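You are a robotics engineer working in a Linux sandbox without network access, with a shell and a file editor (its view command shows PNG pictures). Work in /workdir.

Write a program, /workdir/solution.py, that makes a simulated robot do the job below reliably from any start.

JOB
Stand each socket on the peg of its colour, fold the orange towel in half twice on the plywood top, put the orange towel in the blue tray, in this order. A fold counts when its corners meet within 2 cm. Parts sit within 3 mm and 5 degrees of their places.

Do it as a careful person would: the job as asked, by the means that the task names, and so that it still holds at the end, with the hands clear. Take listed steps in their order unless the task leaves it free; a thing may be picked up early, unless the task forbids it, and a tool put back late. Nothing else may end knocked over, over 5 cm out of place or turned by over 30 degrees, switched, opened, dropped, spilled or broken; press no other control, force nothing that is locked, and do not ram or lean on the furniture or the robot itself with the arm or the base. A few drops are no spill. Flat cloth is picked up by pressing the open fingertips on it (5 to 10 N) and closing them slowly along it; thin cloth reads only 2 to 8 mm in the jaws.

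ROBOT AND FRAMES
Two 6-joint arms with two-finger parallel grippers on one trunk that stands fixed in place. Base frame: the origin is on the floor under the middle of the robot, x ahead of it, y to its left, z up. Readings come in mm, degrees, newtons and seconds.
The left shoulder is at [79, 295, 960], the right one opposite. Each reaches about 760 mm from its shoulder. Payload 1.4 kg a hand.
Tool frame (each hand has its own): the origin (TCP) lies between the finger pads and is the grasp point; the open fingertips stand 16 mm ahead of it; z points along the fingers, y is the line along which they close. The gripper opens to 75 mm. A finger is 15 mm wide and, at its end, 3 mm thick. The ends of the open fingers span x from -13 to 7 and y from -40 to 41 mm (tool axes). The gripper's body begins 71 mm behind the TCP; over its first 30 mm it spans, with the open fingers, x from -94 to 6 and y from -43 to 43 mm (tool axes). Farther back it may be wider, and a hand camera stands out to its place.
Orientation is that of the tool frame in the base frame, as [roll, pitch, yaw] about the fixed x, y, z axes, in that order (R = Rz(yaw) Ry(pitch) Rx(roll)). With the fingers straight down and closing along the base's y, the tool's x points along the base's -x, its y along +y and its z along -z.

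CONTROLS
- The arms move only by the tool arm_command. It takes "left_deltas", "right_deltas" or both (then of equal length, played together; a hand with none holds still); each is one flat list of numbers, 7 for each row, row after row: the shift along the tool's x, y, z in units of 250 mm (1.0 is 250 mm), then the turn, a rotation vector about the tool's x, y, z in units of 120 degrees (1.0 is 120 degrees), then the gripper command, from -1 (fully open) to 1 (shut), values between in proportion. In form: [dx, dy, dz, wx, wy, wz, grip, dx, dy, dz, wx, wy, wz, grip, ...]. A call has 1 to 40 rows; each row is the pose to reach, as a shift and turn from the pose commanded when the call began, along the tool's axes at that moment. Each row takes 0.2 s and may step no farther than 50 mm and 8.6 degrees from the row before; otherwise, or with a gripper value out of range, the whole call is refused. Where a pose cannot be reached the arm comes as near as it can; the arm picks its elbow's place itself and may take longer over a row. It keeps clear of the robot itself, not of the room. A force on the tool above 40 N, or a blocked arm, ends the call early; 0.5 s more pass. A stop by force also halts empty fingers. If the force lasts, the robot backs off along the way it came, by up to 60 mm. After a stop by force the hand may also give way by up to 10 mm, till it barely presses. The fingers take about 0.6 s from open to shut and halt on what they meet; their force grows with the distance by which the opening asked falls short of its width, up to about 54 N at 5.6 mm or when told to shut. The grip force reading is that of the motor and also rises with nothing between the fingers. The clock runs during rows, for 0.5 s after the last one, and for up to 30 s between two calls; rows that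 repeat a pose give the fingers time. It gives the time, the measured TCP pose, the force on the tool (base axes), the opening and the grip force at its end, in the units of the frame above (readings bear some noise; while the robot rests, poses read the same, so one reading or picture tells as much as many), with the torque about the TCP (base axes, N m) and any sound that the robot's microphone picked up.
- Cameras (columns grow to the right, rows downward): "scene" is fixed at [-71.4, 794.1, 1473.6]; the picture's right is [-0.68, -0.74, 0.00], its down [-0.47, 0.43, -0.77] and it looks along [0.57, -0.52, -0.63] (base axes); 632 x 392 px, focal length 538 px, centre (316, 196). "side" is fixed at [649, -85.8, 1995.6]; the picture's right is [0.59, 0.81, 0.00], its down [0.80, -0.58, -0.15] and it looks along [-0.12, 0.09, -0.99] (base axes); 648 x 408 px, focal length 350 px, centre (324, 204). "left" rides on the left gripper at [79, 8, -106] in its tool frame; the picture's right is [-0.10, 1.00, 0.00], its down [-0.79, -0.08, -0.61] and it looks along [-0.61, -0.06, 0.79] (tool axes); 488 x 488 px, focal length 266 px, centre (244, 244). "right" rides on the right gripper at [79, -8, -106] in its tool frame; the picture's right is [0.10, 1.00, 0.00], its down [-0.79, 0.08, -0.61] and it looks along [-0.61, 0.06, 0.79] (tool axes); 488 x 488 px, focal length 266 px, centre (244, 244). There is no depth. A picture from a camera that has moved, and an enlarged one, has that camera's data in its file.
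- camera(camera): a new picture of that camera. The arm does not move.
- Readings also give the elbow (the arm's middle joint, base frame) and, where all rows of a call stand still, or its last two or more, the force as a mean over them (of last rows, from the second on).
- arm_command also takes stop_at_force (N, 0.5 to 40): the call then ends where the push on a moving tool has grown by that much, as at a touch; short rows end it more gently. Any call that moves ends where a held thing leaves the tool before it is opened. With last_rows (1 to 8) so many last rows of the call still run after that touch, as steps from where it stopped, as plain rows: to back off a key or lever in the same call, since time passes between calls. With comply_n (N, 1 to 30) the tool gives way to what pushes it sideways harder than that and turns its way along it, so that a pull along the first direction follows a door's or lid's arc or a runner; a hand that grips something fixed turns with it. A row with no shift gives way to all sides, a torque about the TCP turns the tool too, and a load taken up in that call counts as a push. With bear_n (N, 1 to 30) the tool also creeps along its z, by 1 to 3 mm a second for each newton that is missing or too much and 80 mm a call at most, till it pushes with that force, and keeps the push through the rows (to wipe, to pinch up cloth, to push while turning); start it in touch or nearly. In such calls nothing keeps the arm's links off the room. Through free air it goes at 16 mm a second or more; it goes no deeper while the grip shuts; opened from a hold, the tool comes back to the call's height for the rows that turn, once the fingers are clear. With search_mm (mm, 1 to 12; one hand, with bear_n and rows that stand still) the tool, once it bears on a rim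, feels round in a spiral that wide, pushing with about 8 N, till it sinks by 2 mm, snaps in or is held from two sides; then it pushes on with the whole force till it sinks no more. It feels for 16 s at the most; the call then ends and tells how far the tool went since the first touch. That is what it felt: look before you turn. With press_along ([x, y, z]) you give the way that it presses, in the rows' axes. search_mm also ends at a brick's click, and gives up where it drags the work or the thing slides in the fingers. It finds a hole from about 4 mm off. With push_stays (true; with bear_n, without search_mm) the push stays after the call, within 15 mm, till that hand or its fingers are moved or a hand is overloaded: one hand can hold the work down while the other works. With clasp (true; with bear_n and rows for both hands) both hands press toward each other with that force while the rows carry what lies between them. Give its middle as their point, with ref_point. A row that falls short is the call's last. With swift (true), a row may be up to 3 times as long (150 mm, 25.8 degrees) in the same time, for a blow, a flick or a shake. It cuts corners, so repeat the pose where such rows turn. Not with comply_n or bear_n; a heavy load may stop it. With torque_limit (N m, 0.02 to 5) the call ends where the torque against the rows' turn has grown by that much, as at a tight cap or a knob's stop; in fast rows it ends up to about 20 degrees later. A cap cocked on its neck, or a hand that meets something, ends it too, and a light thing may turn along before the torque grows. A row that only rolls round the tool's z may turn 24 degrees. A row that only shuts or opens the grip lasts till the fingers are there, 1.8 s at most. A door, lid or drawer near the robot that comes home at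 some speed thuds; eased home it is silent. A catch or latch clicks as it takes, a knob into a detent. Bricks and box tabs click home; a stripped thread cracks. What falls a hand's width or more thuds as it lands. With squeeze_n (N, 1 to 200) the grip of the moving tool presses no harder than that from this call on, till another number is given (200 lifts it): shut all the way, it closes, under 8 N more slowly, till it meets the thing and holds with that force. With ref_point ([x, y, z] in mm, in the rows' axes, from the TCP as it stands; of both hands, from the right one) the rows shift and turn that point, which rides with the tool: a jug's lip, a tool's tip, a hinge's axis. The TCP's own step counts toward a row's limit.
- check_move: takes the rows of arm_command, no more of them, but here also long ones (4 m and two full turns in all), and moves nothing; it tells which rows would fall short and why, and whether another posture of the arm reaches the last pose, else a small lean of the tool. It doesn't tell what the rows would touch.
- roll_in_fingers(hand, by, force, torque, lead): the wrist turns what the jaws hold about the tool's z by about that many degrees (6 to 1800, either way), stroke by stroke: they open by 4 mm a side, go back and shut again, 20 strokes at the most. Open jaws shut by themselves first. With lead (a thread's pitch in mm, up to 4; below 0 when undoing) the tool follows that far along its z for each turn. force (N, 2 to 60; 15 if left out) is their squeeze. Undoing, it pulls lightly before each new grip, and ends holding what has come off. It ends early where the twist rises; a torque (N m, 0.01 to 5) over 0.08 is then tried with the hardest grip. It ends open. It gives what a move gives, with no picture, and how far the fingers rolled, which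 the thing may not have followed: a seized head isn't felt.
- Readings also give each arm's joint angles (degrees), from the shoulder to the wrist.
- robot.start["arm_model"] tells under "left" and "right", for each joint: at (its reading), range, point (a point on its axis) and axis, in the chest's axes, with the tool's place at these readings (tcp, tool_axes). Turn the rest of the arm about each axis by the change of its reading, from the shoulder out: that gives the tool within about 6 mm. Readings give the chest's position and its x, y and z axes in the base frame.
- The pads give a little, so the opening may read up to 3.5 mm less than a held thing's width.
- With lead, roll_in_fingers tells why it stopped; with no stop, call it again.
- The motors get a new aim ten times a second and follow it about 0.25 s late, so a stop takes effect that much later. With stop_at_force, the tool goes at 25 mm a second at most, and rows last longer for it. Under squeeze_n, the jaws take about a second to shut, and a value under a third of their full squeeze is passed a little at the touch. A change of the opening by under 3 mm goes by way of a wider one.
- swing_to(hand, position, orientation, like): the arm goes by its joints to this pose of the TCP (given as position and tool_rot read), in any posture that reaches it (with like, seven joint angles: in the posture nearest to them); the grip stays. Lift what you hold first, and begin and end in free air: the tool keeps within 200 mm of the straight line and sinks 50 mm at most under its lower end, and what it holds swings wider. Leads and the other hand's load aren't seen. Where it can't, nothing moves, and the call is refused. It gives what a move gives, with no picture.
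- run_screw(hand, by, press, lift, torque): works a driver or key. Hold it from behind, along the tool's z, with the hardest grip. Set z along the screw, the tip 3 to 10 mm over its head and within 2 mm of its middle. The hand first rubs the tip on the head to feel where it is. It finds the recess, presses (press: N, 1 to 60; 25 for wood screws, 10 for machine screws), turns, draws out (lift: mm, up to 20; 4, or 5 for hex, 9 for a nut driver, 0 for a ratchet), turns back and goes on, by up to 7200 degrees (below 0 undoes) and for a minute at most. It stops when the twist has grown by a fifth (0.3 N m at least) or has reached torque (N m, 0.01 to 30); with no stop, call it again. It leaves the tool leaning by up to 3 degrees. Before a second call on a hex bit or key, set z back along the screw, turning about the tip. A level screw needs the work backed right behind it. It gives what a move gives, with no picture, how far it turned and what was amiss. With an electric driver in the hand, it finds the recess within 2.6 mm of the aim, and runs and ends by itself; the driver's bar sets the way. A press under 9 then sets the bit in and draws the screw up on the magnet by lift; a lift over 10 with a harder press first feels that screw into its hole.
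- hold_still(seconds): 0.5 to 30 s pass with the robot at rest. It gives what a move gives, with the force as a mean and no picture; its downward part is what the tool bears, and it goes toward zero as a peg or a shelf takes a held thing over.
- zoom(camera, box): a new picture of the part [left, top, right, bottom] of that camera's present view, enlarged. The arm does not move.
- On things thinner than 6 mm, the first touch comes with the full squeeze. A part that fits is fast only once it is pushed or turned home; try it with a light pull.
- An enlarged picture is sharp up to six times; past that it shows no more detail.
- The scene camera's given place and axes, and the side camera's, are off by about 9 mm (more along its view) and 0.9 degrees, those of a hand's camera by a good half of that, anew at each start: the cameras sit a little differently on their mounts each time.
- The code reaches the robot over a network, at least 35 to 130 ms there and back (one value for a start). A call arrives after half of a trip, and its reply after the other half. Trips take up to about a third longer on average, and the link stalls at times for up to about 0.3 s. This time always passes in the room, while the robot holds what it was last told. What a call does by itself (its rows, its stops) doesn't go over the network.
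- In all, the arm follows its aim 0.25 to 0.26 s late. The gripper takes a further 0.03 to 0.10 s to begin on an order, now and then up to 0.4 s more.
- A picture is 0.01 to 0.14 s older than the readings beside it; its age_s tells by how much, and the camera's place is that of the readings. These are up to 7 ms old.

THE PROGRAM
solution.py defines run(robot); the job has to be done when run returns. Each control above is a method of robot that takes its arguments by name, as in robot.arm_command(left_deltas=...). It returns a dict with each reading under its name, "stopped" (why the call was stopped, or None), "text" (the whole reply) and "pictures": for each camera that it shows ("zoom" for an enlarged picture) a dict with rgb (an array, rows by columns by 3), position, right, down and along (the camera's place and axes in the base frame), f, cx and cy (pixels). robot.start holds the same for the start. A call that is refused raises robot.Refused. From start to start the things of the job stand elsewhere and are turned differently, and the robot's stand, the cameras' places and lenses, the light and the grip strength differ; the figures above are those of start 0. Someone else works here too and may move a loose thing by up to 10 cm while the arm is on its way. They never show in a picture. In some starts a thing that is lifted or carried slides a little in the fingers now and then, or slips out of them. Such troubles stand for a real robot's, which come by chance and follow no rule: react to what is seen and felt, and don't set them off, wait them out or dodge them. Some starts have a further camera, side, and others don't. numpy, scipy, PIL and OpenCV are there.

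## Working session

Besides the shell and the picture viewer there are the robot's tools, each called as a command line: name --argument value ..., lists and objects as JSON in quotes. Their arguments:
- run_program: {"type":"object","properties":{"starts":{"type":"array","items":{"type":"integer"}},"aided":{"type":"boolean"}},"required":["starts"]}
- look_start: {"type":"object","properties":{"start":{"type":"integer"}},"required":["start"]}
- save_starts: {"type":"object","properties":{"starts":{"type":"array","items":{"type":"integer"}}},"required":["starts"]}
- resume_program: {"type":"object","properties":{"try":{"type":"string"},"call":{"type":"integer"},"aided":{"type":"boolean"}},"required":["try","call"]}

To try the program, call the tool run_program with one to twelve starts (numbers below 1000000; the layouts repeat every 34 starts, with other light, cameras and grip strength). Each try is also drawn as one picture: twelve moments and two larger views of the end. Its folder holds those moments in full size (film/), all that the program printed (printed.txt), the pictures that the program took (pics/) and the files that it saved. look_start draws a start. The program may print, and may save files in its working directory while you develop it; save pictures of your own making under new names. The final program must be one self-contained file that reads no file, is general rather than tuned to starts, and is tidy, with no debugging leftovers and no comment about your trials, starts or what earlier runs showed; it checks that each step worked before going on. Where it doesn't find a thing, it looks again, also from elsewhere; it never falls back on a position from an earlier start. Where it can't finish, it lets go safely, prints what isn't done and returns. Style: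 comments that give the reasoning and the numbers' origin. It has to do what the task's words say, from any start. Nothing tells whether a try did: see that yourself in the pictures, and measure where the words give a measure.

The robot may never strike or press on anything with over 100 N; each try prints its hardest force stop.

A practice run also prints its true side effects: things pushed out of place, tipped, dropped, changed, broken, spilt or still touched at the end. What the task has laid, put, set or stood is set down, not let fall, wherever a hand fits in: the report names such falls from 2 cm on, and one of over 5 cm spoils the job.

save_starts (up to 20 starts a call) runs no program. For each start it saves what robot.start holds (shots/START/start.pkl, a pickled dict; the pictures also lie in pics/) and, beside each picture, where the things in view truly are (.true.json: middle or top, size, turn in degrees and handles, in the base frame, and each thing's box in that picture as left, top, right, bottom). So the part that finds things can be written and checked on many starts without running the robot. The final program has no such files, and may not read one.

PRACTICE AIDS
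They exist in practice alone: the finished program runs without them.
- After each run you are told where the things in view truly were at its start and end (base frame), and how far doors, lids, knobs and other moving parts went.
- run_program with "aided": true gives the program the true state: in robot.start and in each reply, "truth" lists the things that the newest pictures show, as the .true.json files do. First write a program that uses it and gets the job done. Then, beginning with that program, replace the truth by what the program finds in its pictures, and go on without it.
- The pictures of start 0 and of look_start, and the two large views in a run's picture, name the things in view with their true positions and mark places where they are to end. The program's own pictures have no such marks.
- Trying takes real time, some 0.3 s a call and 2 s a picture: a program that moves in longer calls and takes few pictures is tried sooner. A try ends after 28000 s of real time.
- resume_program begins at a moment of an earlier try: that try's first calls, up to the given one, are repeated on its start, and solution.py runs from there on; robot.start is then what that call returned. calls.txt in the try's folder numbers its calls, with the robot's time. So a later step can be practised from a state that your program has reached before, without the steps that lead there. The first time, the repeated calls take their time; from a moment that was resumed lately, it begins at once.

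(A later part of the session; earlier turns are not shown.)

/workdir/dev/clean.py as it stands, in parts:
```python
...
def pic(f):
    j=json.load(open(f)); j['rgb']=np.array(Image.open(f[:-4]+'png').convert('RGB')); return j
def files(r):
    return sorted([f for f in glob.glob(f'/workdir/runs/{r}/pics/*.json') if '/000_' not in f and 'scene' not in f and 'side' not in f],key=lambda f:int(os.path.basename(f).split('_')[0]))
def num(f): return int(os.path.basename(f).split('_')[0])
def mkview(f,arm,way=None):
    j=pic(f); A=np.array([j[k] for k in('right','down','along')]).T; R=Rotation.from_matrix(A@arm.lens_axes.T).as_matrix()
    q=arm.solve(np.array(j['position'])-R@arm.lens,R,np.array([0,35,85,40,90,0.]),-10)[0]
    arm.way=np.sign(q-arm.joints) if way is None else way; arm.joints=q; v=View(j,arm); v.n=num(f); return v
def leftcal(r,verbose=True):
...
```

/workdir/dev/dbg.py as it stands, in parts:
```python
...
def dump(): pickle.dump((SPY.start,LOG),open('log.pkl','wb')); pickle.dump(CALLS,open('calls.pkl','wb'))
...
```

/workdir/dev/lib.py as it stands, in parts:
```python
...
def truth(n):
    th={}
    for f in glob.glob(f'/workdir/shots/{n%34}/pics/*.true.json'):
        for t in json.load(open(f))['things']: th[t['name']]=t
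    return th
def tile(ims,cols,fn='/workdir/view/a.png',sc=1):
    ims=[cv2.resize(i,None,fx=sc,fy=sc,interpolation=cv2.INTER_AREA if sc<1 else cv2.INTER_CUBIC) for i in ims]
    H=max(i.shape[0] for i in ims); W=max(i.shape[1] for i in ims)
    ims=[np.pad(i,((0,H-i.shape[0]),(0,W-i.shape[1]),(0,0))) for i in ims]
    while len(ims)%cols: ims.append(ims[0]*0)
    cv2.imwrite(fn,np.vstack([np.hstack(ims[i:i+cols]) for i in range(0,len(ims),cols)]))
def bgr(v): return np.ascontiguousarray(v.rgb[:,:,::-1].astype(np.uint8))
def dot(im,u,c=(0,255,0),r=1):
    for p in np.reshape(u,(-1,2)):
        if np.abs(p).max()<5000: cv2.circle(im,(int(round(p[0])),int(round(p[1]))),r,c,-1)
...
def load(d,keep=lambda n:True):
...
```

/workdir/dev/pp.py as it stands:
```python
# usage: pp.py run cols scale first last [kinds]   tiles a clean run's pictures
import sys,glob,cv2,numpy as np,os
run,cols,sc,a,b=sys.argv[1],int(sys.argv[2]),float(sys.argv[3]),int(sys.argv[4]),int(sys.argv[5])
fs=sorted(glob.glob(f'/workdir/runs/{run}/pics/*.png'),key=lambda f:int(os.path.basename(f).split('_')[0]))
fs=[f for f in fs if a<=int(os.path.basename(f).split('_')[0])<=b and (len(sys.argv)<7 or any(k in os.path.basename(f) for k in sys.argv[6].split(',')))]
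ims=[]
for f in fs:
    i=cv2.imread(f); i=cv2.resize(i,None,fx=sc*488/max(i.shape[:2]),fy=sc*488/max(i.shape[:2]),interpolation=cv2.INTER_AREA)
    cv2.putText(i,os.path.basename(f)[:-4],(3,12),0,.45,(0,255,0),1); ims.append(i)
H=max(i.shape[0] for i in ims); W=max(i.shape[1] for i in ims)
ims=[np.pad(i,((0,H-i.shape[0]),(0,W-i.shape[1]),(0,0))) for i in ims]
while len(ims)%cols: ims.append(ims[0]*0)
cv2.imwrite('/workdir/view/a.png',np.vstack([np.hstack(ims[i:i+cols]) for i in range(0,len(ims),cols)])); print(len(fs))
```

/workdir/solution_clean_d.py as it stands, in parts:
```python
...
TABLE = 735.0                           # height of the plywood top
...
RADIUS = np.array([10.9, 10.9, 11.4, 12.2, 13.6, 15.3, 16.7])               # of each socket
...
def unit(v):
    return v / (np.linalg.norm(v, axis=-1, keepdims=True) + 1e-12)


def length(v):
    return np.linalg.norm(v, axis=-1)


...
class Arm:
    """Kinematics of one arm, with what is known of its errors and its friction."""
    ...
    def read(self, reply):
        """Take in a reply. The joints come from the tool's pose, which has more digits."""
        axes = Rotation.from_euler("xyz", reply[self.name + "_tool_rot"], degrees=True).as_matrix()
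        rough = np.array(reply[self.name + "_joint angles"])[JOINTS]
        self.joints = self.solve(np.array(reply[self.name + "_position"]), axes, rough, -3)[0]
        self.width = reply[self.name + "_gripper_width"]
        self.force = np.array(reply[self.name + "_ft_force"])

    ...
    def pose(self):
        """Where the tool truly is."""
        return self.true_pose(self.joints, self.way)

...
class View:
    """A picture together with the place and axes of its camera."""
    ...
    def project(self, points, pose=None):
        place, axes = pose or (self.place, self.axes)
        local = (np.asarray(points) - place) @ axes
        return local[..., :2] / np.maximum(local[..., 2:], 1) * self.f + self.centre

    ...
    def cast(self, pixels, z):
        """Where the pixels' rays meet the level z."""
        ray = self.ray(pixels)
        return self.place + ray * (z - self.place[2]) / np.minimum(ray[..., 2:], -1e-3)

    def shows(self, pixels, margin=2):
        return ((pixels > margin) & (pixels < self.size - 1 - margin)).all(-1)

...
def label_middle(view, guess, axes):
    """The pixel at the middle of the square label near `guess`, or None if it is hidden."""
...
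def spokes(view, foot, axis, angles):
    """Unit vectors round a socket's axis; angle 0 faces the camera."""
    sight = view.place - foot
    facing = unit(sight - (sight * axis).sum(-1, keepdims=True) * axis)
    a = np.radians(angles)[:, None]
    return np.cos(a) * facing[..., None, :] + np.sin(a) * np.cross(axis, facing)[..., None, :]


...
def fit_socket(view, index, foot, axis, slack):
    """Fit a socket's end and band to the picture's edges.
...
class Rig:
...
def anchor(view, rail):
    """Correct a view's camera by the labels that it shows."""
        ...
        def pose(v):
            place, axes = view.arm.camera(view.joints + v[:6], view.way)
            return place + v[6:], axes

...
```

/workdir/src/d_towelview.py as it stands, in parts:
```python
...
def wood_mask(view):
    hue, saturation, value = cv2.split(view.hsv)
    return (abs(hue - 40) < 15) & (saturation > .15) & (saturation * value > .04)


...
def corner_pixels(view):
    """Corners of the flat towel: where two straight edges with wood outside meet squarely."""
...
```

```bash
cd /workdir && cat > /tmp/a.py <<'E'
exec(open('/workdir/dev/clean.py').read())
r='072_start331'
start,arm,rail,tips,S=leftcal(r)
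print(arm.lens, start['left_position'], start['left_joint angles'], start['chest position'])
fs={num(f):f for f in files(r)}
ims=[]
for n,index in ((46,0),(260,4),(265,4),(301,5),(305,5),(309,5)):
    v=mkview(fs[n],arm,np.zeros(6)); place,axes=arm.pose()
    best=(0,0,0)
    for dz in range(-6,7,3):
      for dx in (-3,0,3):
        f=fit_socket(v,index,place-(33+dz)*Z+dx*X,Z,[3,2,3,3,3,.01]); best=max(best,f,key=lambda f:f[2])
    foot,axis,ag=best
    inv=v.axes.T@(foot-v.place); p0=v.place.copy()
    im=bgr(v); dot(im,v.project(rail.labels),(0,0,255),2)
    ring=np.array([[np.cos(a),np.sin(a),0] for a in np.arange(0,6.28,.2)])
    for h in (0,16,28.3,38): dot(im,v.project(foot+h*axis+RADIUS[index]*spokes(v,foot,axis,np.arange(0,360,12))),(0,255,255))
    L={k:label_middle(v,rail.labels[k],rail.axes) for k in np.flatnonzero(v.shows(v.project(rail.labels)))}
    anchor(v,rail)
    over=v.place+v.axes@inv-rail.pegs[index]
    print(n,'foot in tool',axes.T@(foot-place),'axis',axis*57,round(ag,2),'over',over,'cam shift',v.place-p0,{int(k):None if p is None else (v.project(rail.labels[k])-p).round(1).tolist() for k,p in L.items()})
    dot(im,v.project(rail.labels),(0,255,0),2); dot(im,v.project(rail.pegs+15*Z),(0,255,0),2); ims.append(im)
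tile(ims,3)
E
python /tmp/a.py
```

```text
rough [429.46 363.03  -1.56] [(15, [0, 1, 2, 3, 4, 5, 6]), (17, [0, 1, 2, 3, 4, 5]), (20, [0, 1, 2, 3, 4, 5, 6]), (22, [0, 1, 2, 3, 4, 5]), (25, [0, 1, 2, 3, 4, 5]), (27, [0, 1, 2, 3, 4, 5, 6]), (30, [0, 1, 2, 3, 4, 5, 6])]
[457.15 358.59  -0.22] [-0.    0.07  0.05 -3.27 -1.23  1.19 -4.25  5.46 -1.39  0.03 -0.24 -0.26  1.64] 0.25916531372213336
[  79.18    7.74 -105.92] [186.5, 627.4, 959.3] [-62.1, 20.8, 0.0, 84.7, 73.7, 91.1, -61.9] [-0.0, -0.1, 960.0]
46 foot in tool [12.67  0.02 29.92] axis [ 0.57 -0.3  57.  ] 0.89 over [-4.08  4.04 21.42] cam shift [-0.68  0.51 -0.09] {0: [0.3, -0.1], 1: [-0.1, 0.1]}
260 foot in tool [14.15 -0.08 32.07] axis [ 0.27  0.13 57.  ] 0.92 over [ 2.43  4.34 24.67] cam shift [-0.43  1.05 -0.28] {3: [1.4, -0.0], 4: [0.7, -0.0], 5: [0.1, 0.0]}
265 foot in tool [14.18 -0.03 32.02] axis [ 0.25 -0.09 57.  ] 0.94 over [ 2.05  5.14 25.07] cam shift [-0.29  0.85 -0.22] {3: [2.6, -0.0], 4: [1.9, -0.0], 5: [1.3, 0.0]}
301 foot in tool [11.43 -0.33 30.17] axis [ 0.26  0.1  57.  ] 0.94 over [ 2.91  5.32 22.33] cam shift [-0.23  1.09 -0.2 ] {4: [1.0, -0.0], 5: [0.6, -0.0], 6: [0.2, 0.0]}
305 foot in tool [11.48 -0.32 30.18] axis [ 0.17  0.28 57.  ] 0.94 over [ 3.08  3.64 24.4 ] cam shift [-0.45  0.13 -0.23] {4: [7.4, -0.1], 5: [6.7, 0.0], 6: [6.3, 0.0]}
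309 foot in tool [11.51 -0.32 30.16] axis [ 0.07  0.37 57.  ] 0.94 over [ 3.89  5.51 22.74] cam shift [-0.21  1.11 -0.16] {4: [0.7, -0.0], 5: [0.4, 0.0], 6: [0.1, 0.0]}
```

View /workdir/view/a.png

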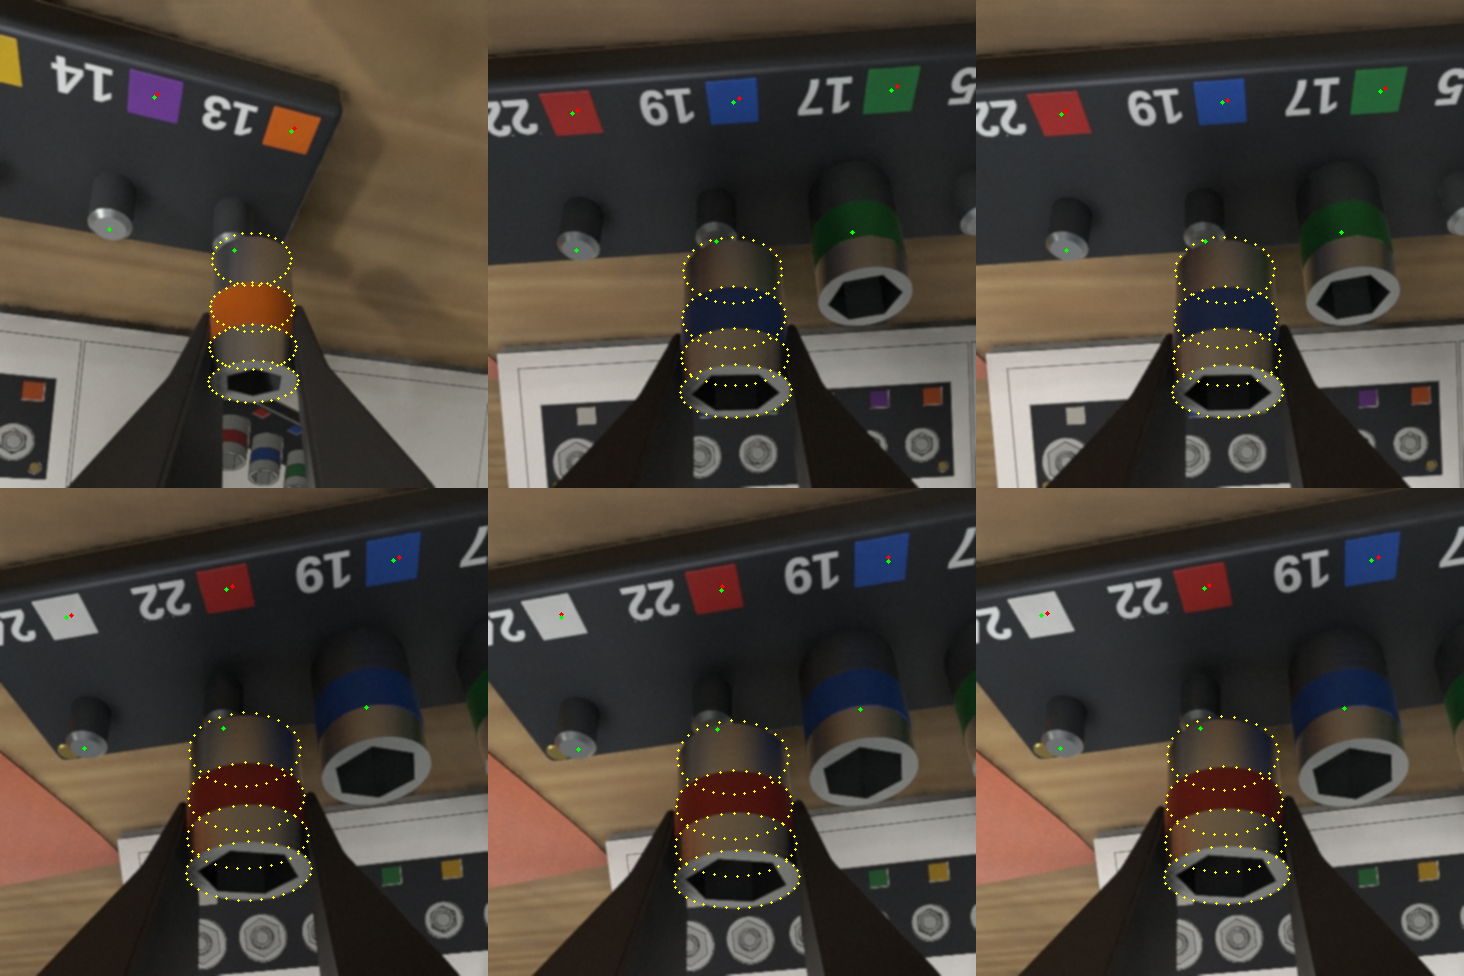

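```bash
cd /workdir && ls runs/072_start332/pics/*.png | xargs -n1 basename | sort -n | tail -36 | tr '\n' ' '; python - <<'E'
import glob,os
fs=sorted(int(os.path.basename(f).split('_')[0]) for f in glob.glob('/workdir/runs/072_start332/pics/*right.png'))
print(fs)
os.system(f'python dev/pp.py 072_start332 5 .6 {fs[1]-8} {fs[15]-1} right,zoom')
E
```

```text
213_zoom.png 219_zoom.png 224_zoom.png 226_zoom.png 228_zoom.png 230_zoom.png 232_scene.png 235_zoom.png 237_zoom.png 239_right.png 241_right.png 243_right.png 246_right.png 248_right.png 250_right.png 252_right.png 253_scene.png 256_zoom.png 258_zoom.png 260_right.png 262_right.png 264_right.png 266_right.png 269_right.png 271_right.png 273_right.png 274_scene.png 277_zoom.png 279_zoom.png 281_right.png 283_right.png 285_right.png 287_right.png 290_right.png 292_right.png 294_right.png 20
[0, 239, 241, 243, 246, 248, 250, 252, 260, 262, 264, 266, 269, 271, 273, 281, 283, 285, 287, 290, 292, 294]
```

View /workdir/view/a.png

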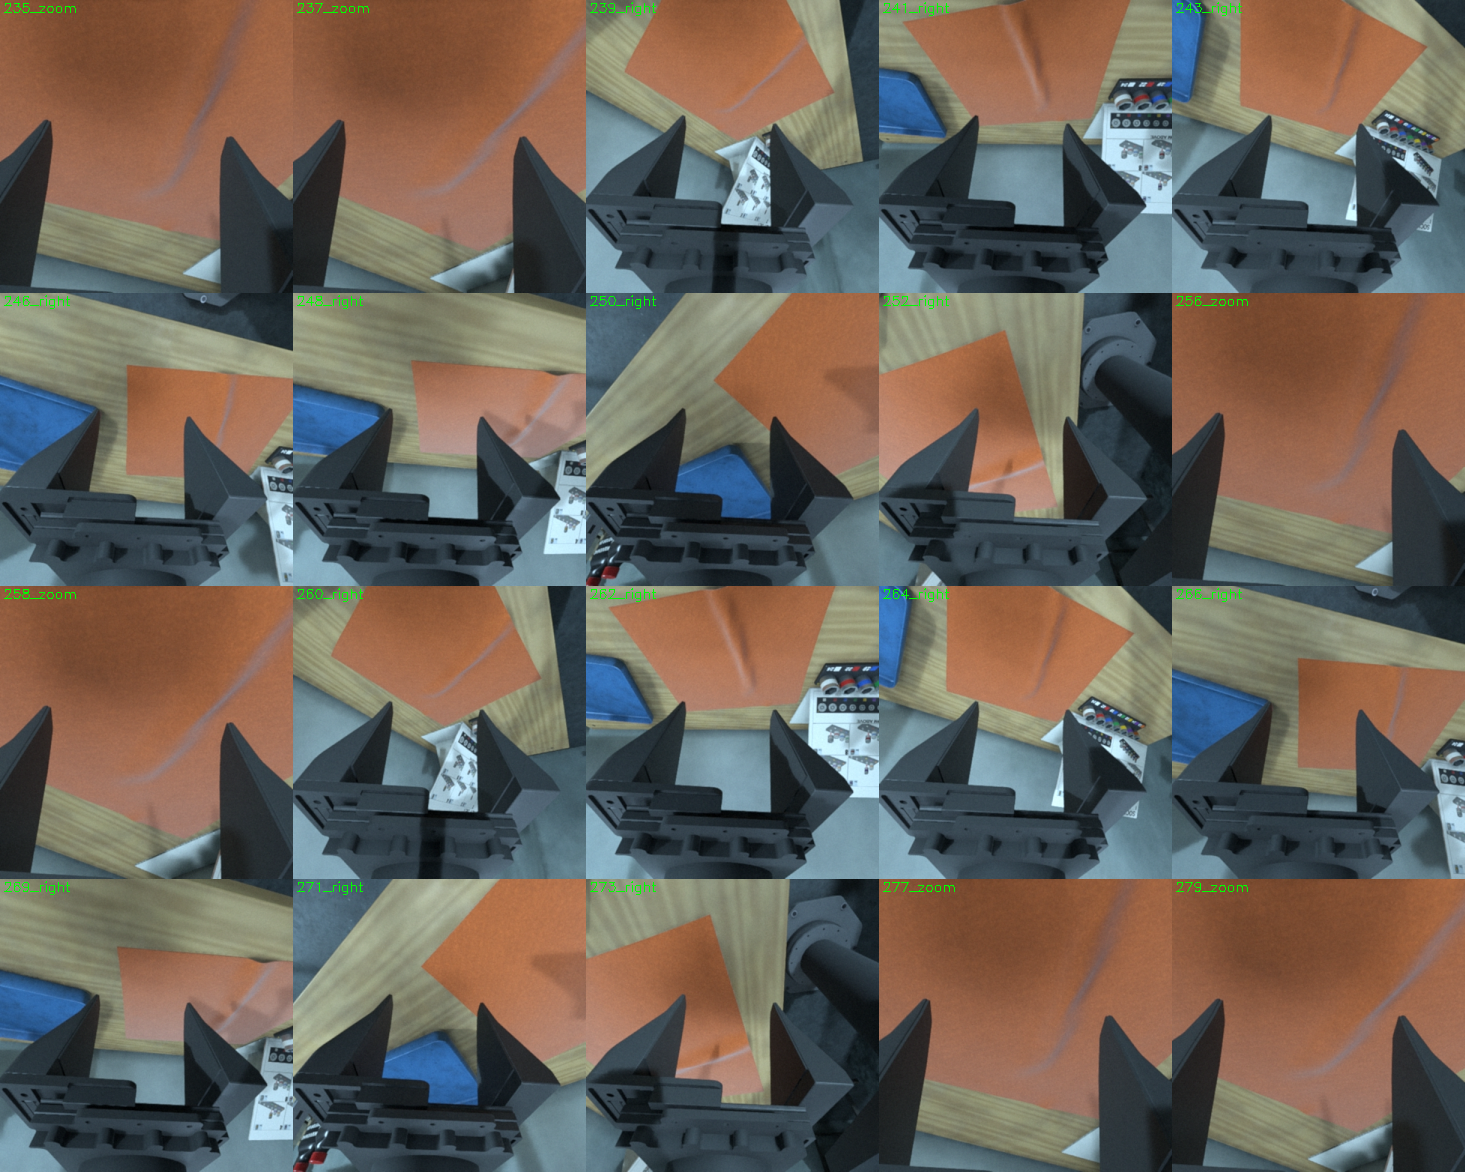

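```bash
cd /workdir && cat > /tmp/b.py <<'E'
exec(open('/workdir/dev/clean.py').read())
r='072_start332'
start=pickle.load(open(f'/workdir/shots/332/start.pkl','rb')); arm=Arm(start,'right')
for f in files(r):
    if 'right' in f and num(f)<253:
        v=mkview(f,arm); h,s,val=cv2.split(v.hsv)
        c=(h<32)&(s>.25)&(s*val>.1); w=(h>32)&(h<100)&(s>.1)&(val>.2)
        print(v.n,len(corner_pixels(v)),'cloth hue',np.percentile(h[c],[2,50,98]),'sat',np.percentile(s[c],[2,50,98]),'wood hue',np.percentile(h[w],[2,50,98]),'sat',np.percentile(s[w],[2,50,98]),wood_mask(v)[w].mean().round(2))
E
python /tmp/b.py; ls shots | wc -l; ls runs | wc -l; grep -n "hsv\|\.rgb\|_mask" src/*.py | cut -c1-170
```

```text
239 0 cloth hue [16.87 21.52 23.55] sat [0.35 0.55 0.61] wood hue [48.14 66.39 77.28] sat [0.14 0.19 0.23] 0.03
241 0 cloth hue [17.13 21.05 23.31] sat [0.35 0.53 0.61] wood hue [42.69 66.55 78.61] sat [0.14 0.19 0.24] 0.05
243 0 cloth hue [18.34 21.79 23.82] sat [0.41 0.57 0.62] wood hue [47.76 66.38 79.19] sat [0.13 0.19 0.23] 0.03
246 0 cloth hue [15.78 21.12 24.51] sat [0.33 0.51 0.61] wood hue [54.68 69.5  80.17] sat [0.13 0.17 0.22] 0.02
248 0 cloth hue [13.14 18.59 22.55] sat [0.26 0.4  0.53] wood hue [54.64 65.87 75.15] sat [0.15 0.19 0.22] 0.02
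250 0 cloth hue [16.73 21.86 23.57] sat [0.35 0.56 0.61] wood hue [57.75 72.65 85.91] sat [0.12 0.16 0.21] 0.01
252 0 cloth hue [15.17 20.9  23.34] sat [0.29 0.53 0.61] wood hue [50.62 68.51 79.64] sat [0.14 0.16 0.22] 0.03
39
297
src/c_view.py:7:        self.rgb = cv2.GaussianBlur(picture["rgb"].astype(np.float32), (0, 0), 0.7)
src/c_view.py:8:        self.hsv = cv2.cvtColor(self.rgb / 255, cv2.COLOR_RGB2HSV)
src/c_view.py:11:        self.size = np.array(self.rgb.shape[1::-1])
src/c_view.py:47:        hue, saturation, value = cv2.split(self.hsv)
src/c_view.py:66:        profile = sum(self.sample(self.rgb, line + side * tangent[:, None], cv2.INTER_CUBIC)
src/c_view.py:115:    value = view.hsv[..., 2]
src/c_view.py:141:        colour = view.sample(view.rgb, view.project([guess + at_height(fit, 0)]))[0]
src/c_view.py:172:                    view.sample(view.hsv, view.project(row + 32 * np.cross(Z, step)))[:, 1]) > .25:
src/c_view.py:223:    steel = view.sample(view.rgb @ STEEL, pixels)
src/c_view.py:246:    band, steel = (np.median(view.sample(view.rgb, flank(view, foot, axis, radius, h)), 0)
src/c_view.py:273:    band, bare = (np.percentile(view.sample(view.rgb, pixels).min(-1), 30, -1) for pixels in (band, bare))
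src/c_view.py:282:    red, green, blue = np.log((np.median(view.sample(view.rgb, band), 0) + 5)
src/c_view.py:283:                              / (np.median(view.sample(view.rgb, bare), 0) + 5))
src/c_view.py:318:    pixels, value = np.stack(np.meshgrid(*map(np.arange, view.size)), -1), view.hsv[..., 2]
src/c_view.py:320:    steel = np.clip((view.rgb[..., 2] / (view.rgb[..., 0] + 1) - .72) / .12, 0, 1)
src/c_view.py:323:    return steel, np.maximum(wood_mask(view), on_rail * (1 - steel))
src/d_towelview.py:3:def cloth_mask(view):
src/d_towelview.py:5:    hue, saturation, value = cv2.split(view.hsv)
src/d_towelview.py:9:def wood_mask(view):
src/d_towelview.py:10:    hue, saturation, value = cv2.split(view.hsv)
src/d_towelview.py:14:def tray_mask(view):
src/d_towelview.py:15:    hue, saturation, value = cv2.split(view.hsv)
src/d_towelview.py:61:    outline = largest_patch(cloth_mask(view))
src/d_towelview.py:65:    corners, wood, found = view.cast(polygon, TABLE + 1), wood_mask(view).astype(np.float32), []
src/d_towelview.py:90:    outline = largest_patch(cloth_mask(view))
src/d_towelview.py:99:    bare = (wood_mask(view) | tray_mask(view)).astype(np.float32)
src/d_towelview.py:112:    light = np.log1p(view.sample(view.rgb.sum(-1), view.project(points)))
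src/d_towelview.py:124:    warmth, per_mm, found = view.rgb[..., 0] - view.rgb[..., 2], view.f / 145, []
src/f_survey.py:91:        towel = find_roughly(rig, arm, cloth_mask, TOWEL_AREA, "towel")
src/i_towel.py:37:        outline = self.outline_of(self.middle, cloth_mask, TABLE + 2, offsets)
src/i_towel.py:39:            guess = find_roughly(self.rig, self.rig.right, cloth_mask, TOWEL_AREA / 4, "towel")
src/i_towel.py:40:            outline = self.outline_of(guess, cloth_mask, TABLE + 2, offsets)
src/i_towel.py:174:        note('  left behind', view.sample(cloth_mask(view).astype(np.float32), view.project(points)).mean())  #D
src/i_towel.py:175:        return view.sample(cloth_mask(view).astype(np.float32), view.project(points)).mean() > .5
src/i_towel.py:226:        outline = self.outline_of(guess, tray_mask, TABLE + TRAY_RIM, (50, -50))
src/i_towel.py:286:        guess = find_roughly(rig, rig.right, tray_mask, TRAY_AREA, "tray")
```

```bash
cd /workdir && cat > dev/cast.py <<'E'
exec(open('/workdir/dev/clean.py').read())
from multiprocessing import Pool
def regions(v,th,hand):
    px=np.stack(np.meshgrid(np.arange(0,v.size[0],3),np.arange(0,v.size[1],3)),-1).reshape(-1,2)
    if hand: px=px[px[:,1]<185]
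    P=v.cast(px,TABLE); C=v.rgb[px[:,1],px[:,0]]
    q=np.array(th['orange towel']['corners'])[:,:2]; c=q.mean(0)
    d=np.max([ (P[:,:2]-q[k])@(n*np.sign(n@(q[k]-c))) for k in range(4) for n in [unit((q[k]-q[k-1])[::-1]*[1,-1])]],0)
    top=np.array(th['plywood top']['top']); tray=np.array(th['blue tray']['top'])
    wood=(abs(P[:,0]-top[0]+20)<200)&(abs(P[:,1]-top[1])<570)&(d>35)&(length((P-tray)[:,:2])>200)&((P[:,0]<390)|(P[:,1]<150))
    g=lambda m: np.median(C[m],0) if m.sum()>150 else np.full(3,np.nan)
    return g(d<-45),g(wood)
def one(d):
    n=int(d.split('start')[1]); th=truth(n); out={'n':n,'d':d}
    for cam in 'left','right','scene','side':
        fs=sorted(glob.glob(f'{d}/pics/*_{cam}.json'),key=num)
        if not fs: continue
        try: V=[View(pic(f)) for f in fs[:9 if cam in('left','right') else 1]]
        except Exception as e: continue
        R=np.array([regions(v,th,cam in('left','right')) for v in V])
        B=np.array([np.median(v.rgb[400:470,190:300].reshape(-1,3),0) for v in V]) if cam in('left','right') else None
        out[cam]=(R,B)
    return out
if __name__=='__main__':
    D={}
    for d in sorted(glob.glob('/workdir/runs/*_start*')):
        n=int(d.split('start')[1]); k=len(glob.glob(d+'/pics/*.png'))
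        if k>D.get(n,(0,0))[0] and int(d.split('/')[-1][:3]) : D[n]=(k,d)
    with Pool(os.cpu_count()) as p: R=p.map(one,[d for k,d in D.values()])
    pickle.dump(R,open('/tmp/cast.pkl','wb')); print(len(R),os.cpu_count())
E
time python dev/cast.py 2>&1 | tail -3
cat > /tmp/c.py <<'E'
import pickle,numpy as np,warnings; warnings.simplefilter('ignore')
np.set_printoptions(precision=3,suppress=True,linewidth=200)
R=pickle.load(open('/tmp/cast.pkl','rb'))
ch=lambda c: np.stack([np.log(c[...,0]/c[...,1]),np.log(c[...,2]/c[...,1]),np.log(c[...,1])],-1)
for cam in 'left','right','scene','side':
    rows=[r for r in R if cam in r and (len(r[cam][0])>5 or cam[0]=='s')]
    T=np.array([np.nanmedian(ch(r[cam][0][:,0]),0) for r in rows]); W=np.array([np.nanmedian(ch(r[cam][0][:,1]),0) for r in rows])
    print(cam,len(rows))
    P=[0,2,16,50,84,98,100]
    for nm,A in ('towel',T),('wood',W),('t-w',T-W): print(' ',nm,*[np.nanpercentile(A[:,k],P) for k in range(3)])
    if cam[0]!='s':
        B0=np.array([ch(r[cam][1][0]) for r in rows]); B=np.array([np.median(ch(r[cam][1][1:]),0) for r in rows])
        for nm,A in ('body',B0),('b0-b',B0-B),('w-b0',W-B0),('t-b0',T-B0),('w-b',W-B): print(' ',nm,*[np.nanpercentile(A[:,k],P) for k in range(3)])
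        for r,w,t,b in zip(rows,W,T,B0):
            if r['n']==332: print('332',w,t,b)
E
python /tmp/c.py
```

```text
    raise self._value
KeyError: 'top'
real	0m16.265s
user	0m19.067s
sys	0m3.141s
Traceback (most recent call last):
  File "/tmp/c.py", line 3, in <module>
    R=pickle.load(open('/tmp/cast.pkl','rb'))
                  ~~~~^^^^^^^^^^^^^^^^^^^^^^
FileNotFoundError: [Errno 2] No such file or directory: '/tmp/cast.pkl'
```

```bash
cd /workdir && sed -i "s/tray=np.array(th\['blue tray'\]\['top'\])/tray=np.array(th['blue tray'].get('top') or th['blue tray']['centre'])/" dev/cast.py && time python dev/cast.py 2>&1 | tail -3; python /tmp/c.py
```

```text
218 2
left 215
  towel [0.399 0.482 0.54  0.577 0.619 0.663 0.715] [-0.598 -0.517 -0.428 -0.389 -0.347 -0.291 -0.279] [4.356 4.429 4.577 4.683 4.82  4.923 5.141]
  wood [0.077 0.11  0.138 0.172 0.212 0.265 0.31 ] [-0.405 -0.377 -0.331 -0.289 -0.246 -0.21  -0.197] [4.396 4.567 4.681 4.783 4.931 5.037 5.395]
  t-w [0.261 0.352 0.384 0.404 0.423 0.464 0.483] [-0.236 -0.199 -0.137 -0.104 -0.071 -0.046 -0.032] [-0.322 -0.284 -0.189 -0.094 -0.016  0.067  0.101]
  body [-0.134 -0.115 -0.072 -0.032  0.011  0.058  0.154] [-0.116 -0.085 -0.027  0.016  0.059  0.103  0.128] [3.041 3.19  3.567 3.934 4.1   4.332 4.42 ]
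  b0-b [-0.122 -0.075 -0.055 -0.022  0.002  0.02   0.033] [-0.036 -0.017  0.003  0.019  0.044  0.065  0.116] [-0.569 -0.327 -0.039  0.288  0.496  0.716  0.852]
  w-b0 [0.156 0.168 0.187 0.203 0.219 0.244 0.264] [-0.378 -0.341 -0.325 -0.304 -0.279 -0.252 -0.23 ] [0.353 0.521 0.713 0.851 1.185 1.449 1.577]
  t-b0 [0.427 0.542 0.58  0.607 0.633 0.679 0.707] [-0.577 -0.502 -0.44  -0.403 -0.367 -0.327 -0.316] [0.413 0.45  0.598 0.78  1.104 1.396 1.474]
  w-b [0.046 0.125 0.15  0.182 0.204 0.227 0.241] [-0.341 -0.333 -0.312 -0.281 -0.246 -0.216 -0.149] [0.694 0.789 0.973 1.16  1.345 1.539 1.656]
332 [ 0.169 -0.25   4.724] [ 0.582 -0.364  4.599] [-0.025  0.03   3.829]
right 208
  towel [0.433 0.568 0.599 0.632 0.665 0.703 0.828] [-0.695 -0.602 -0.539 -0.504 -0.471 -0.423 -0.378] [4.244 4.407 4.484 4.592 4.727 4.846 4.909]
  wood [-0.022  0.121  0.147  0.178  0.215  0.251  0.369] [-0.486 -0.399 -0.35  -0.321 -0.279 -0.23  -0.193] [4.518 4.675 4.771 4.862 4.997 5.145 5.181]
  t-w [0.407 0.417 0.441 0.455 0.466 0.472 0.483] [-0.281 -0.237 -0.209 -0.188 -0.163 -0.143 -0.119] [-0.406 -0.372 -0.34  -0.289 -0.221 -0.154 -0.127]
  body [-0.298 -0.123 -0.079 -0.038  0.007  0.055  0.223] [-0.234 -0.108 -0.038  0.013  0.052  0.092  0.147] [2.959 3.05  3.284 3.555 3.991 4.206 4.953]
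  b0-b [-0.059 -0.04  -0.026 -0.01   0.003  0.012  0.019] [-0.046 -0.038 -0.021 -0.007  0.004  0.014  0.017] [-0.906 -0.828 -0.672 -0.471  0.099  0.24   0.352]
  w-b0 [0.146 0.184 0.198 0.216 0.234 0.275 0.329] [-0.381 -0.373 -0.357 -0.33  -0.296 -0.256 -0.241] [0.029 0.7   0.891 1.348 1.601 1.756 1.829]
  t-b0 [0.605 0.609 0.647 0.669 0.693 0.728 0.801] [-0.601 -0.568 -0.54  -0.517 -0.482 -0.437 -0.401] [-0.296  0.46   0.595  1.098  1.314  1.503  1.598]
  w-b [0.158 0.177 0.193 0.204 0.219 0.249 0.29 ] [-0.389 -0.376 -0.354 -0.336 -0.309 -0.282 -0.265] [0.381 0.665 0.824 0.94  1.051 1.19  1.368]
332 [-0.022 -0.213  4.993] [ 0.433 -0.378  4.681] [-0.298  0.147  3.521]
scene 218
  towel [-0.017  0.011  0.424  0.553  0.625  0.662  0.696] [-0.574 -0.519 -0.468 -0.349 -0.238 -0.082 -0.023] [3.742 3.942 4.472 4.664 4.798 4.898 4.988]
  wood [0.066 0.096 0.135 0.168 0.189 0.24  0.279] [-0.384 -0.358 -0.322 -0.276 -0.234 -0.194 -0.094] [4.529 4.587 4.698 4.829 4.981 5.123 5.17 ]
  t-w [-0.212 -0.159  0.269  0.393  0.458  0.48   0.487] [-0.257 -0.242 -0.176 -0.085  0.027  0.195  0.268] [-1.034 -0.826 -0.31  -0.233 -0.052  0.109  0.177]
side 218
  towel [-0.052  0.074  0.51   0.648  0.685  0.719  0.74 ] [-0.658 -0.636 -0.583 -0.537 -0.353 -0.041  0.04 ] [3.443 3.927 4.418 4.561 4.74  5.127 5.227]
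  wood [0.058 0.109 0.136 0.169 0.201 0.231 0.276] [-0.396 -0.377 -0.331 -0.288 -0.252 -0.207 -0.166] [4.532 4.627 4.731 4.847 4.974 5.089 5.164]
  t-w [-0.187 -0.037  0.369  0.481  0.5    0.513  0.522] [-0.348 -0.313 -0.29  -0.249 -0.081  0.209  0.303] [-1.325 -0.66  -0.364 -0.292 -0.226  0.171  0.268]
real	0m33.551s
user	0m46.805s
sys	0m8.088s
```

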